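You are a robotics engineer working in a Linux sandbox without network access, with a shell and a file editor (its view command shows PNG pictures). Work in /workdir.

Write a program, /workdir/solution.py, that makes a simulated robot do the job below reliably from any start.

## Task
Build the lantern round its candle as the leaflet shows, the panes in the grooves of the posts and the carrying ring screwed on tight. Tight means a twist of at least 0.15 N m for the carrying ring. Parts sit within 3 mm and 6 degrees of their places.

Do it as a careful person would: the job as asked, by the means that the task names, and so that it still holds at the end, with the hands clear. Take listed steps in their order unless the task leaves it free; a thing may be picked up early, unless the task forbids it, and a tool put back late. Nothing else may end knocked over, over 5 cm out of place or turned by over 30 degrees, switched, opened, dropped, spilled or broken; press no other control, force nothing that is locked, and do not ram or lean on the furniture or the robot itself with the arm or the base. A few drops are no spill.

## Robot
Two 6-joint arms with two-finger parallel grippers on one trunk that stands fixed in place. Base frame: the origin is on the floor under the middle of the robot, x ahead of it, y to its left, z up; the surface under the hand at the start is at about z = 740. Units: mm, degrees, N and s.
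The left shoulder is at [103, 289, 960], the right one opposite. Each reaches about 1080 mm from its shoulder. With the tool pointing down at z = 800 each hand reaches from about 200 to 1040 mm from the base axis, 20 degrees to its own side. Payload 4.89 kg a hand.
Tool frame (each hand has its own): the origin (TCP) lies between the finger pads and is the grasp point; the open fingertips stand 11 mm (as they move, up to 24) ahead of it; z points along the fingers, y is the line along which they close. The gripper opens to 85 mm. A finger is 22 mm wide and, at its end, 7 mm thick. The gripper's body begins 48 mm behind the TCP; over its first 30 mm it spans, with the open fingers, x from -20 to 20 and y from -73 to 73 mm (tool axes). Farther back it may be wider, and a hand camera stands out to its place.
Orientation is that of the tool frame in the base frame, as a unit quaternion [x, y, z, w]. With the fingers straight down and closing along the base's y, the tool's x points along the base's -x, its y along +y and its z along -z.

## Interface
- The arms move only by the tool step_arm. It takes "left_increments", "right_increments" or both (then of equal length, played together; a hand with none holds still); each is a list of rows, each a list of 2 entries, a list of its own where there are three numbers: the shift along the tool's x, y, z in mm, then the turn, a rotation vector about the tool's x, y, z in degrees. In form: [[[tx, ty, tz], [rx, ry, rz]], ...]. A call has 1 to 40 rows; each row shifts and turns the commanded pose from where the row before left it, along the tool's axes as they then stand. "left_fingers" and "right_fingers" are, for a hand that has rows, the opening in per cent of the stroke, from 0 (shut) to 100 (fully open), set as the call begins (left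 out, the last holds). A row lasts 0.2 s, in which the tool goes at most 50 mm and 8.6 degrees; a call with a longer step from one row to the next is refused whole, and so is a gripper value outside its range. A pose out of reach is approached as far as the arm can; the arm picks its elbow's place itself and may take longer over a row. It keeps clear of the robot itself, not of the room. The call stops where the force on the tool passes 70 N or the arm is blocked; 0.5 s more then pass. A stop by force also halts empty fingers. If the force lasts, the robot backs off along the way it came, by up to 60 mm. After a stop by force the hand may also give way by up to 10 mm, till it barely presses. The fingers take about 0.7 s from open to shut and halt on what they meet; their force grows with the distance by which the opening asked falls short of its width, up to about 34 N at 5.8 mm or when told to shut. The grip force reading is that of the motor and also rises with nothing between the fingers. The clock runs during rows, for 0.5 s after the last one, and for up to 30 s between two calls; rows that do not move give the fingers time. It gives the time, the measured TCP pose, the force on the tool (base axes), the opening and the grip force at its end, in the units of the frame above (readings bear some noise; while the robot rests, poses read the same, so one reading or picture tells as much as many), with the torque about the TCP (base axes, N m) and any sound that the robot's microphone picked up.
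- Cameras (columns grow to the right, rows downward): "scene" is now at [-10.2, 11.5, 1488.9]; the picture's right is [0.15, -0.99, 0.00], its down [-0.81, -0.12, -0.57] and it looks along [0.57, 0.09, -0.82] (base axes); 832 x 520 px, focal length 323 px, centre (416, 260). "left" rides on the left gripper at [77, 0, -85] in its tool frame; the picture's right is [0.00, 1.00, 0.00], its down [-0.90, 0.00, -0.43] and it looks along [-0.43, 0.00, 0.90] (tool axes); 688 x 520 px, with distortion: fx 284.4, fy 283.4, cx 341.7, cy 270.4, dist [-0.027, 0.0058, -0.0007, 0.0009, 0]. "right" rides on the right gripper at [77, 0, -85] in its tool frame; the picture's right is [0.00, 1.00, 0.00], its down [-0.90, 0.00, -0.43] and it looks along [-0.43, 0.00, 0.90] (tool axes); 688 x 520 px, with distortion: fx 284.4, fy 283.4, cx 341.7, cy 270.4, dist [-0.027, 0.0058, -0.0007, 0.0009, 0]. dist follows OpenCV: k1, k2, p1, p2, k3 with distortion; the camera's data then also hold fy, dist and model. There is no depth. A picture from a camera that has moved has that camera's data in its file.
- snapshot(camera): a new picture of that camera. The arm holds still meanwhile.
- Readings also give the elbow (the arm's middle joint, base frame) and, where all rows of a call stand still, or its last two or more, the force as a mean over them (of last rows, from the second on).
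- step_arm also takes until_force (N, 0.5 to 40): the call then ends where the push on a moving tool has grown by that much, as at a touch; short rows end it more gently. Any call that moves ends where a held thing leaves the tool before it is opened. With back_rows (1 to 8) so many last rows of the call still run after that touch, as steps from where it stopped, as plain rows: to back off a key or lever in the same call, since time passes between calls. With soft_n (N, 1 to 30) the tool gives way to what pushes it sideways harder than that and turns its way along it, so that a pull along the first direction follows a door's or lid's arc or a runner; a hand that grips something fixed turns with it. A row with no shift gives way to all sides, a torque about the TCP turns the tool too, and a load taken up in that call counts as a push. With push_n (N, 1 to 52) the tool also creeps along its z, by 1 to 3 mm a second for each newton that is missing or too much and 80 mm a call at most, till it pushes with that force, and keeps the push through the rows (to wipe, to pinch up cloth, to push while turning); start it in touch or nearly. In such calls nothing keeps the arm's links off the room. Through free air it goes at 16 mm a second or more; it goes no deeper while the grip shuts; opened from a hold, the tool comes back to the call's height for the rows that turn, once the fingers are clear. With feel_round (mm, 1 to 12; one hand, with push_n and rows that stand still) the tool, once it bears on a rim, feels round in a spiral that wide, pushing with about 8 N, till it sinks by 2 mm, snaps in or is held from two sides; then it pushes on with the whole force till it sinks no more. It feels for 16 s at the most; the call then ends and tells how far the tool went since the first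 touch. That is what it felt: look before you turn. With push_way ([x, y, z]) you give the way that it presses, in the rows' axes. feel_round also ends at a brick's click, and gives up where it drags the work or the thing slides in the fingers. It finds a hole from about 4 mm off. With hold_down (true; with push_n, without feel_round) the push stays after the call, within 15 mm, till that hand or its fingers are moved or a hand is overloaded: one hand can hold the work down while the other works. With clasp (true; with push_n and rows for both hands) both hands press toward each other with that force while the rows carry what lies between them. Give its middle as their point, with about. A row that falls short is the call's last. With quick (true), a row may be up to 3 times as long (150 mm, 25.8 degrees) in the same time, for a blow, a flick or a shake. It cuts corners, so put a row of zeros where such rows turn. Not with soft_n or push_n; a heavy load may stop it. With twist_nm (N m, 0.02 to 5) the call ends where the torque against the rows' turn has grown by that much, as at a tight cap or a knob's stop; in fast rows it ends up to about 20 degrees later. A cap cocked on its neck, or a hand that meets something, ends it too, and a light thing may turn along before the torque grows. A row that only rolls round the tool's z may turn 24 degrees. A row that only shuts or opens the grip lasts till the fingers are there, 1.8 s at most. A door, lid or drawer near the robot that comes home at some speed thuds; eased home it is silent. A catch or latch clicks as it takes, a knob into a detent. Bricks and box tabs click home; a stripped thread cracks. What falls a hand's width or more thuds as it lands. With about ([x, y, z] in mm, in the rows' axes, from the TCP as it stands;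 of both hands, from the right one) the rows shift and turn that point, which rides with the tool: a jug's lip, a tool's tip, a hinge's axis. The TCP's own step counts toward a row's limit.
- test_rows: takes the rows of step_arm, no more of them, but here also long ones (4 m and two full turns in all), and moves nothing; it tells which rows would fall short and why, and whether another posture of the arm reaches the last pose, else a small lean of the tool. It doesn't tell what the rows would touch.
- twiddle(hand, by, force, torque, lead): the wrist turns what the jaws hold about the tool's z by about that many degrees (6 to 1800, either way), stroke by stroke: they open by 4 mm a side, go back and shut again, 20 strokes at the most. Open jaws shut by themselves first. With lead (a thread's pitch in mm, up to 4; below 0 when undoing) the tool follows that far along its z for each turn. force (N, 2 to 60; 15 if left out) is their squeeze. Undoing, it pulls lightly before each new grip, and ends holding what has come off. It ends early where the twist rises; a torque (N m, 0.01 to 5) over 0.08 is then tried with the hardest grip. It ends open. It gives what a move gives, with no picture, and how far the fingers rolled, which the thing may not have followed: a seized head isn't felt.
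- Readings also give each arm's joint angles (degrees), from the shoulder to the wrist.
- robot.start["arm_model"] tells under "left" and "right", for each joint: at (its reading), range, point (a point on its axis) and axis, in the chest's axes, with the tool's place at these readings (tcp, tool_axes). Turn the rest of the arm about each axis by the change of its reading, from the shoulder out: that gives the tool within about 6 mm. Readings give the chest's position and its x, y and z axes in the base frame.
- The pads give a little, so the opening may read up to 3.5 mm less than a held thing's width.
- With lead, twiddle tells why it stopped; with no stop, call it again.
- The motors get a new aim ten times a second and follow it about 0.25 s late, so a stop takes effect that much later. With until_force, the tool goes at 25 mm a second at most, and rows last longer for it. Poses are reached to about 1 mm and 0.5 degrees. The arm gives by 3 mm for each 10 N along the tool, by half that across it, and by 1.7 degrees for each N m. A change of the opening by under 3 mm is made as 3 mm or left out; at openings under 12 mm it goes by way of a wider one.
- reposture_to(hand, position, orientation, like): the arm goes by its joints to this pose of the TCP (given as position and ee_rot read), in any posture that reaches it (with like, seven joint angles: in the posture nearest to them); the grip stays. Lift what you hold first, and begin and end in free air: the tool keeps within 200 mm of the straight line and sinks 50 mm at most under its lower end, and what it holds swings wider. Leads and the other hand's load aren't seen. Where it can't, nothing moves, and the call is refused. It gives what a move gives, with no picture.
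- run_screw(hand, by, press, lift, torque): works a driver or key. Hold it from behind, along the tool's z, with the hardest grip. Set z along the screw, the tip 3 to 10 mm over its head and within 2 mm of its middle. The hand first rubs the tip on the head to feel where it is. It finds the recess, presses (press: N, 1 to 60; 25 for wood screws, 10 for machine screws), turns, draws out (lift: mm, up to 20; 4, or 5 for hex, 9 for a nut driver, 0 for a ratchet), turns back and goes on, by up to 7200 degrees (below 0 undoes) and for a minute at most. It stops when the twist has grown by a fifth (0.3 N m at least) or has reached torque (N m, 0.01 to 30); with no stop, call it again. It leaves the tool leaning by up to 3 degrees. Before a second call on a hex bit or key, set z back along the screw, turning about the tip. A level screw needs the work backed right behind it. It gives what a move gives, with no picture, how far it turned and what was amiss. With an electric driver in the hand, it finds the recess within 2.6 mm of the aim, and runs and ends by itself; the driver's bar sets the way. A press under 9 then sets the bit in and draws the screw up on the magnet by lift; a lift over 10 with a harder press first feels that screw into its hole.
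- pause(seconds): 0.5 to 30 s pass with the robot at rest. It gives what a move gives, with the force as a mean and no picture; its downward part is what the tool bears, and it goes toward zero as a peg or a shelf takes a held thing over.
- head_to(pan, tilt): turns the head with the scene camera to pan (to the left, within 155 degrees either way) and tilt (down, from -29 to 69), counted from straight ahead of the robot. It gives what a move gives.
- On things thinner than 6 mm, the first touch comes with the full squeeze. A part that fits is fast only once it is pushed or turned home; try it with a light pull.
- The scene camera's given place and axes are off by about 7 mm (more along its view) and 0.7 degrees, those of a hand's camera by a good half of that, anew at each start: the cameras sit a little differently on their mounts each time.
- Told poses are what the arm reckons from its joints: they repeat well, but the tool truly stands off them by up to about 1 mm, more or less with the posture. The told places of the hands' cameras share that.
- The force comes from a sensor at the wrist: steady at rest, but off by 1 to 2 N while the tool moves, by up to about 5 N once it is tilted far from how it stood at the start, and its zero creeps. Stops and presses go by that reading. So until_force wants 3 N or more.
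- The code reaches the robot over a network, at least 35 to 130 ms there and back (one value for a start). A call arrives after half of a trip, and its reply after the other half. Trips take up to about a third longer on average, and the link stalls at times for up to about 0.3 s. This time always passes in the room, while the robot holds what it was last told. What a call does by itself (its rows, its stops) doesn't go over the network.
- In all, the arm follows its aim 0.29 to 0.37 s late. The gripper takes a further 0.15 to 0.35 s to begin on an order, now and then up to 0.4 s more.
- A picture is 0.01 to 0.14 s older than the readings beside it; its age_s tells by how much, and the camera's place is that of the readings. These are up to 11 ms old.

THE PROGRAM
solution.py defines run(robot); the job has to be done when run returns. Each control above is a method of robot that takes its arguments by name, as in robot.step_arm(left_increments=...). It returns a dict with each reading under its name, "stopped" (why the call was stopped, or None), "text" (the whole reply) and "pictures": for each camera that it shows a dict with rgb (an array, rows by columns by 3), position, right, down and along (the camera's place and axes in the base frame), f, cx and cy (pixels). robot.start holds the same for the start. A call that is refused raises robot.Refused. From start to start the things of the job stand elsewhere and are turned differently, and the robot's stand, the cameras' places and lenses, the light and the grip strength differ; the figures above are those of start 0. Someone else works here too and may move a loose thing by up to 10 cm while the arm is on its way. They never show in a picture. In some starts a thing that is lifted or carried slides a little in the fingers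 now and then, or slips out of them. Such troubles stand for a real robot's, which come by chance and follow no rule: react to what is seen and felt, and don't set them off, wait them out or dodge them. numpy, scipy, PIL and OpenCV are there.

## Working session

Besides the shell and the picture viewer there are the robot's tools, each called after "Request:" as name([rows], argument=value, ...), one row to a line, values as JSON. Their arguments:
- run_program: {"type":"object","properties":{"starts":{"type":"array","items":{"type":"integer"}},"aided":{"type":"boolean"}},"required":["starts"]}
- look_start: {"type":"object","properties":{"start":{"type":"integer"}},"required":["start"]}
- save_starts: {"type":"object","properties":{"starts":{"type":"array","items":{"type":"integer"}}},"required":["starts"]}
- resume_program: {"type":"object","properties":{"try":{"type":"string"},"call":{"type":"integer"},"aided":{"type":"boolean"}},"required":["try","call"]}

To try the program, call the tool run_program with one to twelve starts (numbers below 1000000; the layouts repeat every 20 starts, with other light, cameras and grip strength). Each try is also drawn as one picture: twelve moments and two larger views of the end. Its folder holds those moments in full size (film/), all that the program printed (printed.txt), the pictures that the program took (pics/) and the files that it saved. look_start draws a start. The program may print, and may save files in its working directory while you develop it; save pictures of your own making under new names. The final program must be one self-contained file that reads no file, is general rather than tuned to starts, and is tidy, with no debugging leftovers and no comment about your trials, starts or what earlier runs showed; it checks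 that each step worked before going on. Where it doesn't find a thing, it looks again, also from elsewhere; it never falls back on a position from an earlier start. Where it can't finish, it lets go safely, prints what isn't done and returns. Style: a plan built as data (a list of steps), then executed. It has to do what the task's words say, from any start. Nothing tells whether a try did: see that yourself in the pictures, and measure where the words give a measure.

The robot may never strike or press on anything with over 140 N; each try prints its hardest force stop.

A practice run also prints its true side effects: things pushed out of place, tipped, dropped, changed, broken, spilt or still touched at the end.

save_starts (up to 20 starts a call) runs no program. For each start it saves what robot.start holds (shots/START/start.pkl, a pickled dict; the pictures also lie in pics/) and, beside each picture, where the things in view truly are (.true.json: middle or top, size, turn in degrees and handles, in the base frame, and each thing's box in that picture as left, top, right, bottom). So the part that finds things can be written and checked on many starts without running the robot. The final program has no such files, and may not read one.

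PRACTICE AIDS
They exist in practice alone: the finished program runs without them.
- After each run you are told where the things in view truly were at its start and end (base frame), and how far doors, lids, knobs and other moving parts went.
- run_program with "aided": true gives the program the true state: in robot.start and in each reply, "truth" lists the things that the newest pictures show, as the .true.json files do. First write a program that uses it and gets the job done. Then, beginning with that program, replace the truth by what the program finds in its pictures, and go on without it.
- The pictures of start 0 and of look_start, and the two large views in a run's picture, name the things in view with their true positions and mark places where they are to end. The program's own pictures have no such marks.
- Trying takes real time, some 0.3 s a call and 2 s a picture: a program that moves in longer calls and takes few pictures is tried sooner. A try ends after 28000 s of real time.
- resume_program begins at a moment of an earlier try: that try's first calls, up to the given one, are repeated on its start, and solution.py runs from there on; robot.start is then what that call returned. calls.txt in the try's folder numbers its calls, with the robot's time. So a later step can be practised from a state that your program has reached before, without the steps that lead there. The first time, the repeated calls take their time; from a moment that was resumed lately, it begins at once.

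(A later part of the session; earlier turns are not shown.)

```bash
cd /workdir && cat src/f_job.py
```

```text
# ---------------------------------------------------------------- the plan

@dataclass(eq=False)
class Step:
    title: str
    shape: Shape
    seat: Shape          # the part that its place is measured from
    place: np.ndarray
    screwed: bool = False


POST_PLACES = {'far right': (50, -50), 'near right': (-50, -50), 'far left': (50, 50), 'near left': (-50, 50)}
PANE_PLACES = {'right': 180, 'far': -90, 'near': 90, 'left': 0}
PLAN = [
    Step('set the candle in the ring of the base', CANDLE, BASE, shift(z=26)),
    *[Step(f'stand the {name} post in its socket', POST, BASE, shift(x, y, 14))
      for name, (x, y) in POST_PLACES.items()],
    *[Step(f'slide the {name} pane down its grooves', PANE, BASE, turn(z=spin) @ shift(0, 50, 26))
      for name, spin in PANE_PLACES.items()],
    Step('set the roof on the posts', ROOF, BASE, shift(z=166.5)),
    Step('put the vent hood over the stud', HOOD, ROOF, shift(z=58)),
    Step('screw the carrying ring on tight', RING, ROOF, shift(z=69), screwed=True),
]
PATIENCE = 8      # troubles borne in one step
THREAD = 4.0      # how far the ring stands over its place before it is turned
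TIGHT = 0.27      # N m
# Where to aim a part, along and across the fingers' faces, try after try.
PROBES = [(0, 0), (0, 1.5), (0, -1.5), (1.5, 0), (-1.5, 0), (1.8, 1.8), (-1.8, -1.8), (1.8, -1.8), (-1.8, 1.8),
          (0, 3), (0, -3), (3.2, 0), (-3.2, 0)]


# ---------------------------------------------------------------- handling parts

@dataclass
class Carry:
    """Which arm takes which part, how, and to what pose."""
    arm: Arm
    part: Thing
    grip: Grip
    goal: np.ndarray = None

    @property
    def kind(self):
        return KINDS[self.part.shape]

    @property
    def opening(self):
        return min(STROKE, self.grip.width + self.kind.gape)

    def gaps(self, tools, lift=0.0):
        """The hand's least clearance at each tool pose: shut, open, drawn back and lifted."""
        ignore = [self.part, self.arm.other]
        gaps = self.arm.room(tools, self.grip.width, ignore=ignore)
        for poses in (tools, tools @ shift(z=-self.kind.reach), shift(z=lift / 2) @ tools, shift(z=lift) @ tools):
            fine = gaps > 0
            gaps[fine] = np.minimum(gaps[fine], self.arm.room(poses[fine], self.opening, ignore=ignore))
        return gaps


class Hands:
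    """Takes parts up, passes them from hand to hand and lowers them."""

    def __init__(self, bench):
        self.bench, self.carry, self.misses = bench, None, []

    @property
    def holding(self):
        return self.carry is not None and self.carry.arm.load is not None

    # ---- choosing how

    def takes(self, part, width=None):
        """The ways to take a part as it lies, each with its cost, the easiest first."""
        if self.holding:
            return [(0, self.carry)] if width in (None, self.carry.grip.width) else []
        ways, all_grips = [], KINDS[part.shape].grips
        for arm, size in itertools.product(self.bench.arms, {width or grip.width for grip in all_grips}):
            choices = [grip for grip in all_grips if grip.width == size and (part.pose @ grip.pose)[2, 2] < 0.3]
            tools = part.pose @ np.reshape([grip.pose for grip in choices], (-1, 4, 4))
            gaps = Carry(arm, part, Grip(UPRIGHT, size, 0)).gaps(tools, 30)
            costs = (np.abs(arm.posture(tools)[1]) / 4 + angle(tools[:, :3, 2], -UP) + 8 * np.maximum(0, 10 - gaps)
                     + length(part.middle - arm.shoulder) / 4)
            for missed in [tool for other, tool in self.misses if other is arm and len(tools)]:
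                costs += 200 * np.exp(-length(rotation_vector(inverse(missed) @ tools)) / 30)
            ways += [(cost + grip.cost, Carry(arm, part, grip))
                     for cost, grip, gap in zip(costs, choices, gaps) if gap > 2]
        return sorted(ways, key=lambda way: way[0])

    def aim(self, carry, goals, depth):
        """The cost of the best of the goals for this grip, and that goal."""
        take, puts = carry.part.pose @ carry.grip.pose, goals @ carry.grip.pose
        gaps = np.full(len(puts), -99.0)
        downward = puts[:, 2, 2] < 0.1
        gaps[downward] = carry.gaps(puts[downward], depth + 14)
        costs = (length(rotation_vector(inverse(take) @ puts)) / 3 + length(puts[:, :3, 3] - take[:3, 3]) / 4
                 + np.abs(carry.arm.posture(puts)[1]) / 6 + 50 * (1 - np.abs(puts[:, 1, 1]))
                 + 8 * np.maximum(0, 10 - gaps) + np.where(gaps > 2, 0, np.inf))
        return costs.min(), goals[costs.argmin()]

    def choose(self, part, goals, depth, width=None):
        """The easiest way to take a part to one of the goals, or None."""
        best, least = None, np.inf
        for cost, carry in self.takes(part, width)[:120]:
            if cost < least:
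                extra, goal = self.aim(carry, goals, depth)
                if cost + extra < least:
                    best, least = replace(carry, goal=goal), cost + extra
        return best

    # ---- taking

    def sight(self, part, pictures):
        """Measures a part anew; it has to be about where it was."""
        bench, before, holder = self.bench, part.middle, part.support
        holder_seen = holder in bench.holders.values() and bench.locate(holder, pictures)
        if not bench.locate(part, pictures):
            lost = holder if holder in bench.holders.values() and not holder_seen else part
            lost.found = False
            raise Trouble(f'the {lost.name} is not where it was seen')
        if length(part.middle - before) > 12:
            raise Trouble(f'the {part.name} has moved')

    def approach(self, carry):
        """Looks at the part from above and from near, then stands before it with open fingers."""
        bench, arm, part, back = self.bench, carry.arm, carry.part, shift(z=-carry.kind.reach)
        near = part.pose @ carry.grip.pose @ back
        height = max(45, bench.level + 230 - near[2, 3])
        hovers = np.array([shift(z=height * share) @ near @ shift(0, aside, -extra)
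                           for share, extra in ((1, 0), (0.6, 40), (0.3, 50), (0, 50), (0, 0)) for aside in (25, -25, 0)])
        arm.travel(hovers[np.minimum(arm.room(hovers, carry.opening, ignore=[arm.other]), 15).argmax()], carry.opening)
        above = bench.picture(arm)
        self.sight(part, [above])
        bench.review([above], part, part.support, bench.base, bench.leaflet)
        arm.travel(part.pose @ carry.grip.pose @ back, until_force=10)
        self.sight(part, [above, bench.picture(arm)])
        arm.settle(part.pose @ carry.grip.pose @ back, np.array([0, 0, 15.0]))

    def grasp(self, carry):
        arm, part, grip = carry.arm, carry.part, carry.grip
        try:
            self.approach(carry)
            before, tool = arm.aim, part.pose @ grip.pose
            blocked = arm.feel(before @ shift(z=carry.kind.reach), 6) and length((arm.pose - tool)[:3, 3]) > 4
            seen = inverse(arm.pose) @ tool
            if not blocked:
                arm.grip(0)
            if blocked or abs(arm.opening - grip.width + 0.5) > 2.5:
                arm.grip(carry.opening)
                arm.line(before)
                raise Trouble(f'the fingers do not shut on the {part.name}')
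        except Trouble:
            self.misses.append((arm, part.pose @ grip.pose))
            raise
        arm.hold = shift(seen[0, 3], 0, seen[2, 3]) @ turn(y=rotation_vector(seen)[1]) @ inverse(grip.pose)
        arm.load, arm.held_width, self.misses = part, arm.opening, []

    def take(self, carry):
        arm, part, held = carry.arm, carry.part, self.holding
        self.carry = carry
        if not held:
            self.grasp(carry)
            way = part.pose[:3, 2] * np.sign(part.pose[2, 2]) if part.support else UP
            part.support = None
            arm.line(shift(*30 * way) @ arm.aim, 6.0)

    def let_go(self, carry):
        arm = carry.arm
        arm.load = None
        arm.grip(carry.opening)
        arm.line(arm.aim @ shift(z=-carry.kind.reach), 12.0)

    # ---- lowering

    def measure_load(self, arm, pictures, gripped):
        """Sees how the part sits in the fingers. Small changes from how it was gripped count less."""
        bench, part, play = self.bench, arm.load, KINDS[arm.load.shape].play
        pose, marks = measure(pictures, part, bench.known(part), play, arm.pose)
        if marks.worst < 0.6:
            wide, wide_marks = measure(pictures, part, bench.known(part), np.multiply(play, (4, 1, 2, 1, 4, 1)), arm.pose)
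            pose = wide if wide_marks.merit > 1.3 * marks.merit else pose
        part.pose = pose
        fit(pictures, [bench.base, part],
            [Freedom(part, play, arm.pose), *[Freedom(picture, (0.8, 0.1)) for picture in pictures]], bench.known(), 2.0)
        was = arm.pose @ gripped
        was = shift(z=part.middle[2] - moved(was, part.shape.middle[None])[0, 2]) @ was
        change = length(np.diff(moved(np.array([was, part.pose]), part.foot[None]), axis=0)).item()
        part.pose = swept(was, part.pose, [change ** 2 / (change ** 2 + 1.8 ** 2)])[0]
        arm.hold = inverse(arm.pose) @ part.pose

    def lower(self, carry, goal, probe, depth):
        """Lowers the held part into goal; where it meets a rim it is lifted again. Tells whether it went in."""
        arm, kind = carry.arm, carry.kind
        home = goal @ inverse(arm.hold)
        across = unit(home[:3, 1] * (1, 1, 0))
        home = shift(*probe[0] * np.cross(UP, across) + probe[1] * across) @ home
        arm.line(shift(z=depth + 10) @ home, 12.0)
        arm.settle(shift(z=depth + 4) @ home, moved(arm.hold, carry.part.foot[None])[0])
        if not arm.feel(shift(z=-4 - min(depth, kind.mouth)) @ arm.aim, 3, 1.2):
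            arm.feel(shift(z=home[2, 3] - 5 - arm.aim[2, 3]) @ arm.aim, kind.push, np.clip(depth / 6, 1, 5))
        if arm.pose[2, 3] - home[2, 3] < np.clip(depth * 0.6, 2.4, 4):
            return True
        arm.line(shift(z=home[2, 3] + depth + 14 - arm.aim[2, 3]) @ arm.aim, 8.0)
        return False

    def lay(self, part):
        """Sets a part down where there is room round it, in the handiest way that can be managed."""
        bench = self.bench
        spots = bench.free_spots(part)
        options = [(home.pose[None], home, 18) for home in bench.homes(part)]
        options += [((spots[:, None] @ spun(30) @ rest).reshape(-1, 4, 4), Thing(part.name, part.shape), 4)
                    for rest in KINDS[part.shape].rests if part.shape is not PANE]
        for places, home, depth in options:
            carry = self.choose(part, (places[:, None] @ part.shape.alike).reshape(-1, 4, 4), depth)
            if carry:
                break
        else:
            raise Stuck(f'the {part.name} cannot be reached where it lies')
        arm = carry.arm
        self.take(carry)
        gripped = arm.hold
        for probe in PROBES:
            arm.travel(shift(z=depth + 18) @ carry.goal @ inverse(arm.hold))
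            self.measure_load(arm, [bench.picture(arm)], gripped)
            if self.lower(carry, carry.goal, probe, depth):
                break
        else:
            raise Trouble(f'the {part.name} cannot be set down')
        self.let_go(carry)
        part.pose, part.support, part.slack = carry.goal, home.support, home.slack
        self.sight(part, [bench.picture(arm)])

    def hand_over(self, part, goals, depth):
        """Takes a part as it lies and passes it to the other hand, in a grip that suits the goals."""
        bench = self.bench
        for _, giver in self.takes(part)[:12]:
            meeting = self.meeting(giver, goals, depth)
            if meeting:
                break
        else:
            return False
        pose, taker = meeting
        self.take(giver)
        giver.arm.travel(pose @ inverse(giver.arm.hold))
        self.measure_load(giver.arm, [bench.picture(giver.arm)], giver.arm.hold)
        part.slack = TUMBLED
        self.grasp(taker)
        self.let_go(giver)
        self.carry = taker
        return True

    def meeting(self, giver, goals, depth):
        """A pose of the part in the air where the other hand can take it, and that hand's carry; or None."""
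        bench, part, count = self.bench, giver.part, 1500
        poses = nudge(np.c_[RANDOM.uniform((380, -250, 300), (680, 250, 420), (count, 3)) + bench.level * UP,
                            Rotation.random(count, 0).as_rotvec(degrees=True)]) @ shift(*-part.shape.middle)
        tools = poses @ giver.grip.pose
        poses = poses[(tools[:, 2, 2] < 0.3) & (giver.gaps(tools) > 30)]
        ways = []
        for grip in [grip for grip in giver.kind.grips if grip.cost == 0]:
            taker = Carry(giver.arm.other, part, grip)
            if clearance(grip.pose @ hand_boxes(taker.opening), giver.grip.pose @ hand_boxes(giver.opening)) < 12:
                continue
            cost, taker.goal = self.aim(taker, goals, depth)
            tools = poses @ grip.pose
            costs = (angle(tools[:, :3, 2], -UP) + np.abs(taker.arm.posture(tools)[1]) / 3
                     + length(rotation_vector(inverse(part.pose) @ poses)) / 2 + cost)
            fine = np.isfinite(costs) & (tools[:, 2, 2] < 0.3) & (taker.gaps(tools) > 30)
            ways += [(cost, pose, taker) for cost, pose in zip(costs[fine], poses[fine])]
        for _, pose, taker in sorted(ways, key=lambda way: way[0])[:100]:
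            gives, takes = (np.array([pose @ carry.grip.pose @ shift(z=-back) for back in (0, carry.kind.reach + 45)])
                            for carry in (giver, taker))
            if clearance(taker.arm.body(takes, taker.opening), giver.arm.body(gives, giver.opening)).min() > 12:
                return pose, taker
        return None


# ---------------------------------------------------------------- the job

class Job:
    def __init__(self, robot):
        self.bench = Bench(robot)
        self.hands = Hands(self.bench)
        self.placed, self.lookout = {}, None

    def seat(self, step):
        return next(thing for thing in self.bench.things if thing.shape is step.seat)

    def places(self, step):
        """Every pose in which a part fills the step's place."""
        return self.seat(step).pose @ step.place @ (spun(2) if step.screwed else step.shape.alike)

    def watch(self, carry):
        """Sets the free hand where its camera sees the lantern and the part coming in."""
        bench, worker, watcher, kind = self.bench, carry.arm, carry.arm.other, carry.kind
        put, take = carry.goal @ carry.grip.pose, carry.part.pose @ carry.grip.pose
        over = shift(z=kind.depth + 14) @ put
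        way = np.array([over, put, put @ shift(z=-kind.reach), take, take @ shift(z=-kind.reach),
                        *swept(shift(z=60) @ take, over, [0.3, 0.6, 0.8])])
        keep_off = grown(worker.body(way, carry.opening), 10)
        points = np.vstack([moved(bench.base.pose, rectangle(100, 100, z)) for z in (26, 170)]
                           + [carry.goal[:3, 3] + circle(12, kind.depth + 10, 8)])
        if watcher.aim is not self.lookout or watcher.room(watcher.aim[None], keep_off=keep_off)[0] < 22:
            worker.park()
            subject = [carry.part, *self.placed.values(), bench.base]
            watcher.travel(bench.viewpoint(watcher, points, 290, -65 * watcher.side, 45, subject, keep_off), STROKE)
            self.lookout = watcher.aim

    def look_at_lantern(self, arm):
        """Pictures from both hands. Notes where the base stands if it has clearly shifted."""
        bench, base = self.bench, self.bench.base
        pictures = [bench.picture(arm), bench.picture(arm.other)]
        if bench.in_view(base, pictures) > 0.15:
            pose, marks = measure(pictures, base, bench.known(base))
            if marks.worst < 0.45:
                base.found = False
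                raise Trouble('the base is not where it was seen')
            if length(moved(pose, base.shape.points) - moved(base.pose, base.shape.points))[:8].max() > 1.8:
                bench.move(base, pose)
        return pictures

    def fetch(self, step):
        """Gets a part for the step into a grip that can set it in, changing its lie or the hand if need be."""
        bench, hands, depth = self.bench, self.hands, KINDS[step.shape].depth
        spare = [thing for thing in bench.things if thing.shape is step.shape and thing not in self.placed.values()]
        part = min(spare, key=lambda thing: (thing.support is not None, length(thing.middle - bench.base.middle)))
        goals = shift(z=THREAD) @ self.places(step)[::8] if step.screwed else self.places(step)
        for _ in range(4):
            carry = hands.choose(part, goals, depth, 7 if step.screwed else None)
            if carry:
                break
            if step.shape not in (PANE, POST) or not hands.hand_over(part, goals, depth):
                hands.lay(part)
        else:
            raise Trouble(f'no grip on the {part.name} suits its place')
        if step.screwed:
            carry.goal = goals[np.abs(carry.arm.posture(goals @ carry.grip.pose)[1] + 130).argmin()]
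        self.watch(carry)
        hands.take(carry)
        return carry

    def set_in(self, step, carry):
        arm, seat, depth = carry.arm, self.seat(step), carry.kind.depth
        place, gripped = inverse(seat.pose) @ carry.goal, arm.hold
        across = (carry.goal @ carry.grip.pose)[:3, 1]
        aside = 0.6 * across * (across @ (carry.goal - seat.pose)[:3, 3]) * (step.shape is PANE or step.shape is POST)
        for probe in PROBES:
            arm.travel(shift(*aside + UP * (depth + 14)) @ seat.pose @ place @ inverse(arm.hold))
            self.hands.measure_load(arm, self.look_at_lantern(arm), gripped)
            if self.hands.lower(carry, seat.pose @ place, probe, depth):
                return
        self.hands.lay(carry.part)
        raise Trouble(f'the {carry.part.name} does not go in')

    def screw(self, carry):
        """Turns the ring down its thread by half turns, then tightens it."""
        arm, ring = carry.arm, carry.part

        def roll(degrees, pace, sink=0.0, **guard):
            shares = np.linspace(0, 1, int(abs(degrees) / pace) + 2)[1:]
            return arm.follow(np.array([arm.aim @ shift(z=sink * f) @ turn(z=degrees * f) for f in shares]), **guard)

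        arm.load, ring.support = None, self.seat(PLAN[-1])
        seated = roll(150 - arm.posture(arm.aim)[1], 12, 1.0, twist_nm=0.08)
        for _ in range(14):
            arm.grip(48)
            roll(-180 if arm.posture(arm.aim)[1] > 0 else 0, 22)
            loose = arm.reading('moment')[2]
            arm.grip(0)
            if seated or abs(arm.opening - carry.grip.width) > 3:
                break
            seated = roll(180, 10, twist_nm=0.08)
        twists = [0, 0, 0]
        while seated and len(twists) < 28 and twists[-1] < TIGHT and np.mean(twists[-4:]) < 0.8 * TIGHT:
            roll(3, 1.6, rest=2)
            twists.append(arm.reading('moment')[2] - loose)
        ring.pose = arm.pose @ arm.hold
        return twists[-1] >= TIGHT or np.mean(twists[-4:]) >= 0.8 * TIGHT

    def seated(self, step, part):
        """The part as it would sit in the step's place."""
        return replace(part, pose=least_turned(self.places(step), part.pose), support=self.seat(step), slack=SEATED)

    def check(self, step, part, pictures):
        """Whether the part sits in its place: it shows there, and not much better anywhere near."""
        trial, others = self.seated(step, part), self.bench.known(part)
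        there = measure(pictures, trial, others, reach=2.5)[1]
        near = measure(pictures, trial, others, TUMBLED, shift(*trial.middle))[1]
        if there.colours > 0.45 and there.outline > 0.3 and there.merit > 0.65 * near.merit:
            part.pose, part.support, part.slack = trial.pose, trial.support, trial.slack
            return True
        return False

    def do(self, step):
        self.find_lost(step)
        if step in self.placed:
            return
        carry = self.fetch(step)
        self.set_in(step, carry)
        tight = not step.screwed or self.screw(carry)
        self.hands.let_go(carry)
        if not (self.check(step, carry.part, self.look_at_lantern(carry.arm)) and tight):
            carry.part.found, carry.part.support = False, None
            raise Trouble(f'the {carry.part.name} is not seen in its place')
        self.placed[step] = carry.part

    def find_lost(self, step):
        """Lifts the hands and finds whatever has been dropped or moved. A part may turn up in its place."""
        bench = self.bench
        for thing in bench.things:
            if not thing.found and thing is not bench.leaflet:
                for arm in bench.arms:
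                    arm.rise()
                hints = [self.seated(step, thing)] if thing.shape is step.shape else []
                bench.wary = True
                try:
                    bench.hunt(thing, hints)
                finally:
                    bench.wary = False
                if hints and thing.support is self.seat(step):
                    self.placed[step] = thing

    def stand_down(self):
        """Sets down what is still held and takes the hands out of the way."""
        if self.hands.holding:
            persist(self.hands.lay, self.hands.carry.part)
        for arm in self.bench.arms:
            persist(arm.rise)
            persist(arm.park)


def persist(action, *arguments):
    """Tries an action till it works or the patience is used up; tells whether it worked."""
    patience = PATIENCE
    while patience > 0:
        try:
            action(*arguments)
            return True
        except Trouble as trouble:
            print(f'Trouble: {trouble}')
            patience -= trouble.weight
    return False


def run(robot):
    job = Job(robot)
    if persist(job.bench.survey):
        execute(job)


def execute(job):
    for step in PLAN:
        if not persist(job.do, step):
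            break
    job.stand_down()
    undone = [step.title for step in PLAN if step not in job.placed]
    print('Not done: ' + '; '.join(undone) if undone else 'The lantern is built.')
```

```bash
cd /workdir && cat src/e_bench.py
```

```text
# ---------------------------------------------------------------- the bench: what is where

class Bench:
    def __init__(self, robot):
        self.robot, self.readings = robot, robot.start
        self.arms = [Arm(self, 'left'), Arm(self, 'right')]
        self.head, self.wary = Camera(), False
        self.table = box((400, 1000), (-600, 600), (715, 740))
        self.base, self.leaflet = Thing('base', BASE), Thing('leaflet', LEAFLET)
        posts, panes = Thing('post holder', POST_HOLDER), Thing('pane holder', PANE_HOLDER)
        self.holders = {POST: posts, PANE: panes}
        self.things = [
            self.leaflet, posts, panes, self.base,
            Thing('roof', ROOF), Thing('candle', CANDLE), Thing('vent hood', HOOD),
            Thing('carrying ring', RING, KINDS[RING].rests[1]),
            *[Thing('post', POST, slot, support=posts, slack=SLOTTED[POST]) for slot in SLOTS[POST]],
            *[Thing('pane', PANE, slot, support=panes, slack=SLOTTED[PANE]) for slot in SLOTS[PANE]]]
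        for thing in self.things:
            thing.pose = shift(z=self.level) @ thing.pose

    def call(self, control, **arguments):
        try:
            reply = getattr(self.robot, control)(**arguments)
        except self.robot.Refused as refusal:
            raise Trouble(f'{control} was refused: {refusal}') from None
        if 'left_position' in reply:
            self.readings = reply
        return reply

    @property
    def level(self):
        return self.table[2, 3] + self.table[2, 2]

    def known(self, *but):
        return [thing for thing in self.things if thing.found and thing not in but]

    def riders(self, thing):
        """What stands in or on a thing."""
        on_it = [other for other in self.things if other.support is thing]
        return on_it + [rider for other in on_it for rider in self.riders(other)]

    def obstacles(self, arm, ignore=()):
        low, high = corners(self.table).min(0), corners(self.table).max(0)
        room = [shift(z=-1.5) @ self.table,
                box((high[0] + 40, high[0] + 200), (-1500, 1500), (0, 2000)),
                box((0, 1500), (high[1] + 250, high[1] + 400), (0, 2000)),
                box((low[0], 1500), (-1500, low[1] - 100), (0, 950))]
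        if self.wary:
            room += [shift(z=LITTER - 20) @ self.table, self.base.pose @ centred(150, 150, (0, 290))]
        things = [grown(thing.boxes, 12 if thing.shape is LEAFLET else 0)
                  for thing in self.known(arm.load, *ignore)]
        if arm.other not in ignore:
            things.append(grown(arm.other.body(arm.other.pose), 8))
        return np.vstack([room, *things])

    # ---- pictures

    def picture(self, arm=None):
        """A new picture from a hand's camera or from the head's."""
        name = arm.name if arm else 'scene'
        data = self.call('snapshot', camera=name)['pictures'][name]
        covers = []
        for each in self.arms:
            body = each.body(each.pose)
            covers += [grown(body[6:-1], 2.5)] if each is arm else [grown(body[:6], -5), grown(body[6:], 4)]
        return Picture(data, arm.camera if arm else self.head, np.vstack(covers), self.bare_table)

    def bare_table(self, eye):
        spots = moved(self.table, np.c_[RANDOM.uniform(-0.93, 0.93, (3000, 2)), np.ones(3000)])
        for thing in self.known():
            spots = spots[~behind(grown(thing.boxes[:2], 6), eye, spots)]
        return spots

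    def viewpoint(self, arm, points, distance, yaw=None, lean=0, subject=(), keep_off=()):
        """A tool pose near the one described from which the camera has the points in sight."""
        yaw = heading(np.cross(arm.aim[:3, 1], UP)) if yaw is None else yaw
        options = list(itertools.product(range(-180, 180, 20), (-20, 0, 15, 30, 45, 60), (0, 30, 70, 120)))
        poses = np.array([shift(*points.mean(0)) @ turn(z=yaw + swing) @ DOWN @ turn(y=-tilt - 14)
                          @ shift(z=-distance - extra) @ turn(y=14) @ shift(*-CAMERA[:3, 3])
                          for swing, tilt, extra in options])
        costs = np.array([abs(swing) / 2 + 2 * abs(tilt - lean) + extra for swing, tilt, extra in options])
        clear = np.flatnonzero(arm.room(poses, STROKE, keep_off=keep_off) > 22)
        if not len(clear):
            raise Trouble(f'the {arm.name} hand finds no place to look from')
        covers = np.vstack([keep_off[0] if len(keep_off) else arm.other.body(arm.other.pose),
                            *[thing.boxes for thing in self.known(*subject)]])
        best = clear[np.argsort(costs[clear])[:40]]
        hidden = np.array([behind(covers, (pose @ CAMERA)[:3, 3], points).mean() for pose in poses[best]])
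        return poses[best[np.argmin(costs[best] + 250 * hidden)]]

    def look(self, arm, thing, distance, yaw=None, lean=0):
        points = moved(thing.pose, thing.shape.skin[0][:40])
        arm.travel(self.viewpoint(arm, points, distance, yaw, lean, [thing]), STROKE)
        return self.picture(arm)

    # ---- finding and checking

    def move(self, thing, pose):
        """Notes a thing's new pose, and that of whatever it bears."""
        for rider in self.riders(thing):
            rider.pose = pose @ inverse(thing.pose) @ rider.pose
        thing.pose = pose

    def in_view(self, thing, pictures):
        """The share of a thing's near side that the best of the pictures should show."""
        at, normal, _ = (values[:150] for values in thing.shape.skin)
        at, normal = moved(thing.pose, at), normal @ thing.pose[:3, :3].T
        return max(in_sight(picture, at[(normal * (picture.eye - at)).sum(1) > 0], self.known(thing)).mean()
                   for picture in pictures)

    def candidates(self, thing, pictures, rests, tumbled=False):
        """The poses in which the pictures may show a thing, with what it bears, each with its marks."""
        riders = self.riders(thing)
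        shape = together(thing, riders) if riders else thing.shape
        others = self.known(thing, *riders)
        slack = TUMBLED if tumbled else PROPPED if shape is LEAFLET else STANDING
        for pose in search(pictures, shape, rests, others, self.table, tumbled):
            trial = Thing(thing.name, shape, pose, slack=slack)
            fit(pictures, [trial], [Freedom(trial, slack, trial.pivot)], others)
            yield trial, agreement(pictures, trial, others)

    def adopt(self, thing, trial):
        self.move(thing, least_turned(trial.pose @ thing.shape.alike, thing.pose))
        thing.slack, thing.support = trial.slack, trial.support
        for each in (thing, *self.riders(thing)):
            each.found = True

    def confirm(self, thing, pictures, slack=None):
        """Measures a thing near its known pose; tells whether it is there."""
        pose, marks = measure(pictures, thing, self.known(thing), slack)
        if marks.worst > 0.5:
            self.move(thing, pose)
        return marks.worst > 0.5

    def locate(self, thing, pictures):
        """Measures a thing where it was, and if it shows badly there, looks for it all over the pictures."""
        trials = []
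        if thing.found:
            pose, marks = measure(pictures, thing, self.known(thing))
            trials.append((replace(thing, pose=pose), marks))
        if not trials or marks.worst < 0.72 and not thing.support:
            trials += self.candidates(thing, pictures, [shift(*-thing.pose[:2, 3], -self.level) @ thing.pose])
        trial, marks = max(trials, key=lambda entry: entry[1].merit, default=(None, Marks()))
        if marks.worst > 0.48:
            self.adopt(thing, trial)
        return marks.worst > 0.48

    def review(self, pictures, *but):
        """Checks every loose thing that the pictures show well, and finds those that have moved."""
        for thing in self.known(*[arm.load for arm in self.arms], *but):
            if not thing.support and self.in_view(thing, pictures) > 0.6:
                self.locate(thing, pictures)

    def homes(self, part):
        """The part as it would stand in each free slot of its holder."""
        holder = self.holders.get(part.shape)
        for slot in SLOTS.get(part.shape, ()):
            pose = holder.pose @ slot
            if all(length((other.pose @ shift(*other.foot) - pose)[:3, 3]) > 10 for other in self.riders(holder)):
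                yield replace(part, pose=pose, support=holder, slack=SLOTTED[part.shape])

    def free_spots(self, part):
        """A few spots of the table with room round them, near the part but away from where it lies."""
        spots = moved(self.table, np.c_[RANDOM.uniform(-0.8, 0.8, (400, 2)), np.ones(400)])
        spots = nudge(np.pad(spots, ((0, 0), (0, 3))))
        room = clearance(spots[:, None] @ centred(2, 2, (0, 200)), np.vstack([each.boxes for each in self.known(part)]),
                         part.shape.radius + 110)
        way = length((spots[:, :3, 3] - part.middle)[:, :2])
        fine = (room > part.shape.radius + 10) & (way > 50)
        return spots[fine][np.argsort((way + np.abs(spots[:, 0, 3] - 480) - 8 * room)[fine])[:24:4]]

    def views(self, thing, points, distance, angles):
        """Pictures of the points from several sides, taken by the nearest free hand."""
        arm = min((arm for arm in self.arms if not arm.load), key=lambda arm: length(arm.shoulder - points.mean(0)))
        arm.other.park()
        pictures = []
        for yaw, lean in angles:
            arm.travel(self.viewpoint(arm, points, distance, yaw, lean, [thing]), STROKE)
            pictures.append(self.picture(arm))
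        return pictures

    def hunt(self, thing, hints=()):
        """Finds a lost thing: first round the spot where it last was, then anywhere on the table."""
        rests = KINDS[thing.shape].rests if thing.shape in KINDS else [UPRIGHT]
        last = np.clip(moved(inverse(self.table), thing.middle[None]), (-0.8, -0.8, 4), (0.8, 0.8, 4))
        spot = moved(self.table, last) + circle(70, 0, 12)
        near = self.views(thing, spot, 370, [(0, 0), (70, 30), (-70, 30)])
        for pictures in itertools.chain([near], ([picture] for picture in self.sweep())):
            others = self.known(thing, *self.riders(thing))
            trials = [(replace(hint, pose=pose), marks) for hint in (*hints, *self.homes(thing))
                      for pose, marks in [measure(pictures, hint, others)]]
            trials += self.candidates(thing, pictures, rests)
            if thing.shape in KINDS and max((marks.worst for _, marks in trials), default=0) < 0.75:
                trials += self.candidates(thing, pictures, [*rests, UPRIGHT], tumbled=True)
            for trial, marks in sorted(trials, key=lambda entry: -entry[1].merit)[:2]:
                if marks.worst > 0.35:
                    close = self.views(thing, moved(trial.pose, trial.shape.skin[0][:40]), 270, [(30, 15), (-60, 30)])
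                    trial.pose, marks = measure(close + pictures, trial, others)
                    if marks.worst > 0.55:
                        self.adopt(thing, trial)
                        return
        raise Stuck(f'the {thing.name} is not found')

    def sweep(self):
        """Pictures of the whole table: from the head, then from the hands, place by place."""
        for arm in self.arms:
            arm.park()
        yield self.picture()
        for x, y in [(-0.4, -0.2), (-0.4, 0.3), (-0.5, -0.6), (0.3, 0.1), (-0.5, 0.7), (0.3, -0.5), (0.3, 0.6)]:
            arm = self.arms[y < 0]
            arm.other.park()
            spot = moved(self.table, np.array([[x, y, 1.0]]))
            arm.travel(self.viewpoint(arm, spot, 420, 0), STROKE)
            yield self.picture(arm)

    def measure_table(self, picture):
        green = cv2.morphologyEx((picture.materials[GREEN] > 0.6).astype(np.uint8), cv2.MORPH_OPEN, np.ones((7, 7)))
        _, labels, stats, _ = cv2.connectedComponentsWithStats(green)
        if len(stats) < 2:
            raise Trouble('the table is not seen')
        pixels = np.argwhere(labels == 1 + stats[1:, cv2.CC_STAT_AREA].argmax())[::5, ::-1]
        low, high = np.percentile(picture.on_level(pixels, self.level), (0.05, 99.95), axis=0)
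        self.table = box((low[0] + 18, high[0]), (low[1], high[1]), (self.level - 25, self.level))

    def calibrate(self, arm):
        """Finds where a hand's camera truly sits, from views all round the base."""
        base, pictures = self.base, []
        arm.other.park()
        overview = self.look(arm, base, 400, 0)
        if not self.locate(base, [overview]):
            raise Trouble('the base is not where it was seen')
        for distance, yaw, lean in ((200, 0, 0), (200, -45, 30), (170, -100, 0), (290, -100, 30),
                                    (170, 60, 30), (290, 110, 0)):
            pictures.append(self.look(arm, base, distance, yaw * arm.side, lean))
            if len(pictures) == 1:
                self.confirm(base, pictures, (4, 4, 5, 0.3, 0.3, 2))
            fit(pictures, [base], [Freedom(base, (4, 4, 2, 0.3, 0.3, 2), base.pose), Freedom(arm.camera, (4, 0.5))],
                self.known(), 9.0)
        fit(pictures, [base], [Freedom(base, (4, 4, 2, 0.2, 0.2, 2), base.pose), Freedom(arm.camera, (6, 1)),
                               *[Freedom(picture, (0.4, 0.05)) for picture in pictures]], self.known(), 2.0)
        if sorted(agreement([picture], base, self.known()).worst for picture in pictures)[1] < 0.6:
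            arm.camera.pose = np.eye(4)
            raise Trouble(f'the views of the base from the {arm.name} hand disagree')
        return base.pose, overview

    def survey(self):
        """Finds all things, and the true places of the cameras."""
        for arm in self.arms:
            arm.park()
        self.call('head_to', pan=0, tilt=55)
        scene = self.picture()
        self.measure_table(scene)
        missing = [thing for thing in self.things if not thing.support]
        for picture in itertools.chain([scene], self.sweep()):
            missing = [thing for thing in missing if not self.locate(thing, [picture])]
            if not missing:
                break
        if not self.base.found:
            raise Trouble('the base is not found')
        places, overviews = zip(*[self.calibrate(arm) for arm in self.arms])
        middle = swept(*places, [0.5])[0]
        for arm, place in zip(self.arms, places):
            arm.camera.offset = shift(*(middle - place)[:3, 3])
            arm.aim = arm.camera.offset @ arm.aim
        rise = shift(z=middle[2, 3] - self.level)
        self.table = rise @ self.table
        for thing in self.known():
            thing.pose = rise @ thing.pose
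        self.base.pose = middle
        self.review(overviews, self.base)
        sure = [thing for thing in self.known() if thing.shape in (BASE, ROOF, CANDLE, POST_HOLDER, HOOD)]
        for reach in (12.0, 3.0):
            fit([scene], sure, [Freedom(self.head, (7, 0.7))], self.known(), reach)
        self.measure_table(scene)
        for thing in self.known():
            if not thing.support and (thing.shape is LEAFLET or self.in_view(thing, overviews) <= 0.6):
                self.locate(thing, [scene])
```

```bash
cd /workdir && cat src/c_vision.py
```

```text
# ---------------------------------------------------------------- seeing

# Each material's tints as logs of red/green, green/blue and brightness over the table's,
# followed by their spreads.
TINTS = [(GREEN, 0.00, 0.00, -0.05, 0.025, 0.035, 0.28),
         (IRON, 0.095, -0.135, -0.70, 0.03, 0.035, 0.28),
         (IRON, 0.05, -0.05, -1.40, 0.07, 0.09, 0.38),
         (BRASS, 0.27, 0.44, -0.20, 0.06, 0.09, 0.45),
         (BRASS, 0.16, 0.23, -0.30, 0.045, 0.07, 0.35),
         (BRASS, 0.40, 0.70, -0.70, 0.09, 0.17, 0.40),
         (BRASS, 0.14, 0.25, 0.60, 0.07, 0.12, 0.15),
         (WOOD, 0.29, 0.19, -0.15, 0.035, 0.05, 0.30),
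         (WOOD, 0.21, 0.09, -0.25, 0.03, 0.035, 0.20),
         (WAX, 0.13, 0.005, 0.25, 0.025, 0.035, 0.32),
         (WAX, 0.14, 0.08, -0.45, 0.025, 0.04, 0.30),
         (PAPER, 0.11, -0.085, 0.30, 0.025, 0.025, 0.25)]

# How far a thing may be from its last known pose: along and round x, y and z.
STANDING = (4, 4, 0.03, 0.02, 0.02, 4)
SLOTTED = {POST: (0.8, 0.8, 0.03, 1, 1, 2), PANE: (1, 0.7, 0.03, 2.1, 0.1, 0.5)}
PROPPED = (10, 10, 1, 0.5, 0.5, 4)
SEATED = (0.5, 0.5, 0.5, 0.15, 0.15, 0.5)
TUMBLED = (3, 3, 3, 3, 3, 3)


@dataclass(eq=False)
class Thing:
    name: str
    shape: Shape
    pose: np.ndarray = field(default_factory=shift)
    found: bool = False
    support: 'Thing' = None
    slack: tuple = STANDING

    @property
    def pivot(self):
        """The point that it tilts round: its foot where it stands in something, else its middle."""
        return self.pose @ shift(*self.foot) if self.support else shift(*self.middle)

    @property
    def foot(self):
        """The lower end of its axis, in its own frame."""
        return self.shape.middle * (1, 1, 1 - np.sign(self.pose[2, 2]))

    @property
    def middle(self):
        return moved(self.pose, self.shape.middle[None])[0]

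    @property
    def boxes(self):
        return self.pose @ self.shape.boxes

    def hides(self, eye, points):
        """Which points this thing covers, seen from eye."""
        back = inverse(self.pose)
        eye, points = moved(back, eye[None])[0], moved(back, points)
        near = np.flatnonzero(behind(grown(self.shape.boxes, 3), eye, points))
        hidden = np.zeros(len(points), bool)
        for solid in self.shape.solids:
            if len(near):
                hidden[near] = solid.hides(eye, points[near])
                near = near[~hidden[near]]
        return hidden


def together(holder, contents):
    """The shape of a holder with the things in it."""
    things = [(inverse(holder.pose) @ thing.pose, thing.shape) for thing in (holder, *contents)]
    return Shape([Solid(solid.colour, moved(pose, solid.points)) for pose, shape in things for solid in shape.solids],
                 np.vstack([pose @ shape.boxes for pose, shape in things]), holder.shape.alike, pitch=5.0)


class Camera:
    """How a camera's true place differs from the told one, and how it shows the table."""

    def __init__(self):
        self.pose = np.eye(4)       # on its mount
        self.offset = np.eye(4)     # of the whole arm that bears it
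        self.table_colour = np.array([120.0, 130.0, 115.0])


class Picture:
    def __init__(self, data, camera, covers, bare_table):
        left, _, right = np.linalg.svd(np.array([data['right'], data['down'], data['along']]).T)
        self.told = shift(*data['position'])
        self.told[:3, :3] = left @ right
        self.camera, self.covers, self.trim = camera, covers, np.eye(4)
        self.focal = np.array([data['f'], data.get('fy', data['f'])])
        self.centre = np.array([data['cx'], data['cy']])
        self.lens = np.array(data.get('dist', np.zeros(5)), float)
        self.rgb = cv2.GaussianBlur(np.asarray(data['rgb'], np.float32), (0, 0), 0.6)
        spots = bare_table(self.eye)
        spots = spots[self.shows(spots)]
        if len(spots) > 40:
            colours = sample(self.rgb, self.project(spots)[None])[0] + 8
            redness = colours[:, 0] / colours[:, 1]
            camera.table_colour = np.median(colours[redness <= np.percentile(redness, 70)], 0)
        self.table_colour = camera.table_colour

    @property
    def pose(self):
        return self.camera.offset @ self.told @ self.camera.pose @ self.trim

    @property
    def eye(self):
        return self.pose[:3, 3]

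    @cached_property
    def contrast(self):
        """Brightness and two colour differences, weighted so that a change of material stands out."""
        return self.rgb @ np.float32([[0.5, 2.2, 0], [0.5, -2.2, 1.8], [0.5, 0, -1.8]]) * np.float32(
            130 / self.table_colour[1])

    @cached_property
    def materials(self):
        """For each material, how likely each pixel shows it."""
        red, green, blue = cv2.split(np.log((self.rgb + 8) / self.table_colour.astype(np.float32)))
        tint = red - green, green - blue, (red + green + blue) / 3
        maps = np.zeros((HOLE + 1, *red.shape), np.float32)
        for material, *row in TINTS:
            distance = sum(((value - mean) / spread) ** 2 for value, mean, spread in zip(tint, row, row[3:]))
            maps[material] = np.maximum(maps[material], (1 + distance / 8) ** -6)
        return maps / (maps.sum(0) + 1e-4)

    def project(self, points):
        pose = self.pose
        seen = (points - pose[:3, 3]) @ pose[:3, :3]
        flat = np.clip(seen[..., :2] / np.maximum(seen[..., 2:], 1e-3), -2, 2)
        x, y = flat[..., 0], flat[..., 1]
        k1, k2, p1, p2, k3 = self.lens
        r = x * x + y * y
        radial = 1 + r * (k1 + r * (k2 + r * k3))
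        bent = np.stack([x * radial + 2 * p1 * x * y + p2 * (r + 2 * x * x),
                         y * radial + 2 * p2 * x * y + p1 * (r + 2 * y * y)], -1)
        return bent * self.focal + self.centre

    def rays(self, pixels):
        flat = (np.reshape(pixels, (-1, 1, 2)) - self.centre) / self.focal
        flat = cv2.undistortPoints(flat, np.eye(3), self.lens)[:, 0]
        return np.c_[flat, np.ones(len(flat))] @ self.pose[:3, :3].T

    def on_level(self, pixels, z):
        """Where the rays through these pixels meet the level z."""
        rays = self.rays(pixels)
        return self.eye + rays * ((z - self.eye[2]) / np.minimum(rays[:, 2], -1e-3))[:, None]

    def shows(self, points):
        """Which points are inside the picture and not behind the robot."""
        pixels = self.project(points)
        inside = ((pixels > 6) & (pixels < np.array(self.rgb.shape[1::-1]) - 7)).all(1)
        inside[inside] = ~behind(self.covers, self.eye, points[inside])
        return inside

    def weights(self, table):
        """How much each pixel counts: nothing behind the robot, little off the table."""
        rows, columns = self.rgb.shape[:2]
        grid = np.stack(np.meshgrid(np.arange(1.5, columns, 4), np.arange(1.5, rows, 4)), -1)
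        far = self.eye + 3000 * self.rays(grid)
        weight = ~behind(self.covers, self.eye, far) * np.where(behind(table, self.eye, far), 1, 0.4)
        return cv2.resize(weight.reshape(grid.shape[:2]).astype(np.float32), (columns, rows))

    def evidence(self, material, kinds, known):
        """For each pixel, from -1 to 1, how it speaks for this material of a further thing."""
        covered, alike = np.zeros((2, *self.rgb.shape[:2]), np.uint8)
        for thing in known:
            for solid in thing.shape.solids:
                points = moved(thing.pose, solid.points)
                if ((points - self.eye) @ self.pose[:3, 2]).min() > 5:
                    outline = cv2.convexHull(self.project(points).round().astype(np.int32))
                    cv2.fillConvexPoly(alike if solid.colour == material else covered, outline, 1)
        likely = self.materials[material]
        alike = cv2.dilate(alike, np.ones((5, 5), np.uint8))
        against = np.where(covered > 0, 0.3, 1.0).astype(np.float32)
        return likely * (1 - alike) - (1 - 0.2 * likely - 0.8 * self.materials[kinds].sum(0)) * against


def sample(image, pixels):
    """The image's values at pixels, an array of rows by columns by 2; nought outside."""
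    return cv2.remap(image, pixels.astype(np.float32), None, cv2.INTER_LINEAR)


def in_sight(picture, points, things):
    seen = picture.shows(points)
    for thing in things:
        seen[seen] = ~thing.hides(picture.eye, points[seen])
    return seen


def visible_edges(picture, thing, others):
    """Points on the thing's edges that the picture should show, with their directions."""
    at, along, one, other, material = thing.shape.edge
    view = moved(inverse(thing.pose), picture.eye[None]) - at
    facing = [(normal * view).sum(1) > 0 for normal in (one, other)]
    outline = facing[0] != facing[1]
    crease = facing[0] & facing[1] & (((one * other).sum(1) < 0.7) | (material == HOLE))
    which = np.flatnonzero(outline | crease)
    which = which[in_sight(picture, moved(thing.pose, at[which]), {thing, *others})]
    turned = thing.pose[:3, :3].T
    return (moved(thing.pose, at[which]), along[which] @ turned, (one + other)[which] @ turned,
            outline[which], material[which])


def find_edges(picture, edges, reach):
    """For each edge point: pixels per mm across the edge, pixels to the edge seen, its clarity."""
    points, along, outward, outline, material = edges
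    pixels = picture.project(points)
    slopes = (picture.project(points[:, None] + 0.1 * np.eye(3)) - pixels[:, None]) / 0.1
    tangent = unit((along[:, :, None] * slopes).sum(1))
    normal = tangent[:, ::-1] * (1, -1)
    normal *= np.where(((outward[:, :, None] * slopes).sum(1) * normal).sum(1) < 0, -1, 1)[:, None]
    steps = np.arange(-np.ceil(2 * reach) - 2, np.ceil(2 * reach) + 2.1, 0.5)
    lines = pixels[:, None] + steps[:, None] * normal[:, None]
    profile = sum(sample(picture.contrast, lines + k * tangent[:, None]) for k in (-1, 0, 1)) / 3
    rise = length(profile[:, 3:] - profile[:, :-3])
    before, here, after = rise[:, :-2], rise[:, 1:-1], rise[:, 2:]
    peak = (here >= before) & (here > after)
    offsets = steps[1:-4] + 0.75 + 0.25 * peak * (before - after) / np.minimum(before - 2 * here + after, -1e-6)
    clarity = peak * here ** 2 / (here ** 2 + 12.0 ** 2)
    for kind in np.unique(material[outline]):
        some = outline & (material == kind)
        likely = sample(picture.materials[kind], lines[some])
        clarity[some] *= 0.35 + 0.65 * np.clip(1.5 * (likely[:, :-5] - likely[:, 5:]), 0, 1)
    best = (clarity * here ** 0.5 * np.exp(-0.5 * (offsets / reach) ** 2)).argmax(1)
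    rows = np.arange(len(points))
    return (slopes * normal[:, None]).sum(2), offsets[rows, best], clarity[rows, best]


class Freedom:
    """How far a thing (round a pivot), a camera or one picture may be off: three mm, three degrees."""

    def __init__(self, item, spread, pivot=None, guess=np.zeros(6)):
        self.item, self.pivot, self.guess = item, pivot, guess
        self.spread = np.repeat(spread, 6 // len(spread)).astype(float)
        self.first = item.trim if isinstance(item, Picture) else item.pose
        self.apply(guess)

    def apply(self, six):
        if isinstance(self.item, Thing):
            self.item.pose = self.pivot @ nudge(six) @ inverse(self.pivot) @ self.first
        elif isinstance(self.item, Picture):
            self.item.trim = self.first @ nudge(six)
        else:
            self.item.pose = self.first @ nudge(six)

    def slopes(self, picture, thing, points, across):
        """Pixels that each edge point moves across its edge for each of the six."""
        if self.item is thing:
            frame, sign = self.pivot, 1
        elif self.item in (picture, picture.camera):
            frame, sign = picture.pose, -1
        else:
            return np.zeros((len(points), 6))
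        lever = np.radians(np.cross(points - frame[:3, 3], across))
        return sign * np.hstack([across @ frame[:3, :3], lever @ frame[:3, :3]])


def fit(pictures, things, freedoms, others=(), reach=3.0):
    """Moves what is free until the things' edges lie on those in the pictures.

    Blur makes an outline look a little wider or narrower, so each has an unknown for that.
    """
    pairs = list(itertools.product(pictures, things))
    spread = np.concatenate([*[freedom.spread for freedom in freedoms], np.full(len(pairs), 0.4)])
    found = np.concatenate([*[freedom.guess for freedom in freedoms], np.zeros(len(pairs))])
    for stage in (reach, reach, 0.7 * reach, 0.5 * reach, 1.2, 1.0):
        rows = []
        for (picture, thing), own in zip(pairs, np.eye(len(pairs))):
            edges = visible_edges(picture, thing, others)
            if len(edges[0]) > 5:
                across, offsets, clarity = find_edges(picture, edges, stage)
                slopes = np.hstack([freedom.slopes(picture, thing, edges[0], across) for freedom in freedoms])
                trust = clarity * min(1, 100 / len(offsets)) / (0.7 + (0.45 * length(across)) ** 2)
                rows.append(np.c_[slopes, np.outer(edges[3], own), offsets, trust])
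        if not rows:
            return
        rows = np.vstack(rows)
        slopes, offsets, trust = rows[:, :-2], rows[:, -2], rows[:, -1]
        step = np.zeros(len(spread))
        for _ in range(4):
            weight = trust / (1 + ((offsets - slopes @ step) / (0.7 * stage)) ** 2) ** 2 / (0.3 + 0.2 * stage) ** 2
            step = np.linalg.solve(slopes.T * weight @ slopes + np.diag(spread ** -2),
                                   slopes.T * weight @ offsets - found / spread ** 2)
        found[:-len(pairs)] += step[:-len(pairs)]
        for freedom, six in zip(freedoms, found[:-len(pairs)].reshape(-1, 6)):
            freedom.apply(six)


@dataclass
class Marks:
    """From 0 to 1: how a thing's colours show, how much of its outline does, and how clearly."""
    colours: float = 0.0
    outline: float = 0.0
    clarity: float = 0.0

    @property
    def worst(self):
        return min(self.colours, self.outline)

    @property
    def merit(self):
        return self.colours * self.clarity


def agreement(pictures, thing, others):
    """How well the pictures show a thing where it is thought to be."""
    at, normal, material = thing.shape.skin
    at, normal = moved(thing.pose, at), normal @ thing.pose[:3, :3].T
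    colours, outlines = [], []
    for picture in pictures:
        seen = (normal * unit(picture.eye - at)).sum(1) > 0.3
        seen[seen] = in_sight(picture, at[seen], {thing, *others})
        columns, rows = picture.project(at[seen]).round().astype(int).T
        colours += list(picture.materials[material[seen], rows, columns])
        edges = visible_edges(picture, thing, others)
        if edges[3].any():
            _, offsets, clarity = find_edges(picture, edges, 1.5)
            outlines += list((clarity * (np.abs(offsets) < 1.3))[edges[3]])
    if len(colours) < 12 or len(outlines) < 12:
        return Marks()
    return Marks(np.mean(colours), np.minimum(1, np.divide(outlines, 0.3)).mean(), np.mean(outlines))


def measure(pictures, thing, others, slack=None, pivot=None, reach=4.0):
    """The thing's best fit near its known pose, from several guesses, and how well that agrees."""
    slack = np.array(thing.slack if slack is None else slack, float)
    pivot = thing.pivot if pivot is None else pivot
    points = moved(inverse(pivot) @ thing.pose, thing.shape.points)
    telling = length(moved(nudge(np.diag(slack)), points) - points).max(1) > 2.5
    guesses = [np.zeros(6)] + [size * six for size in (1.2, -1.2, 2.4, -2.4) for six in np.diag(slack)[telling]]
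    best, best_marks = thing.pose, Marks()
    for guess in guesses:
        trial = replace(thing)
        fit(pictures, [trial], [Freedom(trial, slack, pivot, guess)], others, reach)
        marks = agreement(pictures, trial, others)
        if marks.merit > 1.05 * best_marks.merit:
            best, best_marks = trial.pose, marks
        if best_marks.worst > 0.78:
            break
    return best, best_marks


def search(pictures, shape, rests, known, table, tumbled=False):
    """Likely poses of a thing, the best first: on the table in one of rests, or tumbled any way."""
    at, normal, material = (values[:160] for values in shape.skin)
    kinds = np.unique(material)
    weight = np.bincount(material)[material] ** -0.5
    sharp = [{kind: picture.evidence(kind, kinds, known) * counts for kind in kinds}
             for picture in pictures for counts in [picture.weights(table)]]
    blurred = [{kind: cv2.GaussianBlur(np.maximum(image, -0.3), (0, 0), 3) for kind, image in maps.items()}
               for maps in sharp]
    boxes = [thing.boxes for thing in known if len(thing.shape.solids) < 5 or thing.shape is BASE]

    def score(poses, evidence):
        points, total = moved(poses, at), 0.0
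        for picture, maps in zip(pictures, evidence):
            view = unit(picture.eye - points.mean(1))
            facing = np.maximum((view[:, None] @ poses[:, :3, :3])[:, 0] @ normal.T, 0.05) * weight
            pixels = picture.project(points)
            votes = sum(sample(maps[kind], pixels) * (material == kind) for kind in kinds)
            total += 4 * (votes * facing).sum(1) / weight.sum() / len(pictures)
        sunk = (points[..., 2] < table[2, 3] + table[2, 2] - 2).mean(1)
        for back in inverse(grown(np.vstack(boxes), -1.5)) if boxes and tumbled else ():
            sunk += (np.abs(moved(back, points)).max(-1) < 1).mean(1)
        return total - 3 * sunk - (np.abs(moved(inverse(table), poses[:, :3, 3]))[:, :2].max(1) > 1)

    count = 12000 if tumbled else 3000
    poses = nudge(RANDOM.uniform(-180, 180, (count, 1)) * np.eye(6)[5]) @ np.array(rests)[np.arange(count) % len(rests)]
    if tumbled:
        poses = nudge(RANDOM.normal(0, 1, (count, 6)) * (0, 0, 0, 25, 25, 0)) @ poses
        poses[:, 2, 3] += RANDOM.exponential(20, count) - moved(poses, shape.points)[..., 2].min(1)
    poses[:, 2, 3] += table[2, 3] + table[2, 2]
    main = np.bincount(material).argmax()
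    anchors = moved(poses, at[material == main])[np.arange(count), RANDOM.integers((material == main).sum(), size=count)]
    for k, (picture, maps) in enumerate(zip(pictures, sharp)):
        pixels = np.argwhere(maps[main] > 0.5)[:, ::-1]
        some = np.arange(count) % (len(pictures) * 7) // 7 == k
        if len(pixels):
            spots = picture.on_level(RANDOM.choice(pixels, some.sum()), anchors[some, 2])
            poses[some, :2, 3] += (spots - anchors[some])[:, :2]
    chains = distinct(shape, poses[np.argsort(-np.concatenate([score(some, blurred) for some in np.array_split(poses, 6)]))],
                      24 if tumbled else 10)
    free = np.array([1, 1, tumbled, tumbled, tumbled, 1]) * np.repeat([1, 60 / shape.radius], 3)
    for size in np.geomspace(10, 0.5, 24 if tumbled else 12):
        steps = RANDOM.normal(0, size, (len(chains), 32, 6)) * free * (RANDOM.random((len(chains), 32, 6)) < 0.6)
        steps[:, 0] = 0
        pivots = nudge(np.pad(moved(chains, shape.middle[None]), ((0, 0), (0, 0), (0, 3))))
        tried = pivots @ nudge(steps) @ inverse(pivots) @ chains[:, None]
        scores = score(tried.reshape(-1, 4, 4), blurred if size > 3 else sharp).reshape(len(chains), -1)
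        chains = tried[np.arange(len(chains)), scores.argmax(1)]
    best = scores.max(1)
    order = np.argsort(-best)
    return distinct(shape, chains[order[best[order] > max(0.08, 0.5 * best.max())]], 5, 6.0)


def distinct(shape, poses, count, apart=14.0):
    """The first so many poses that fill different room."""
    probes = moved(poses[:600], shape.skin[0][:100])
    kept = []
    for k, points in enumerate(probes):
        if all(length(points[:20, None] - probes[j]).min(1).max() > apart + shape.radius / 8 for j in kept):
            kept.append(k)
        if len(kept) == count:
            break
    return poses[kept]
```

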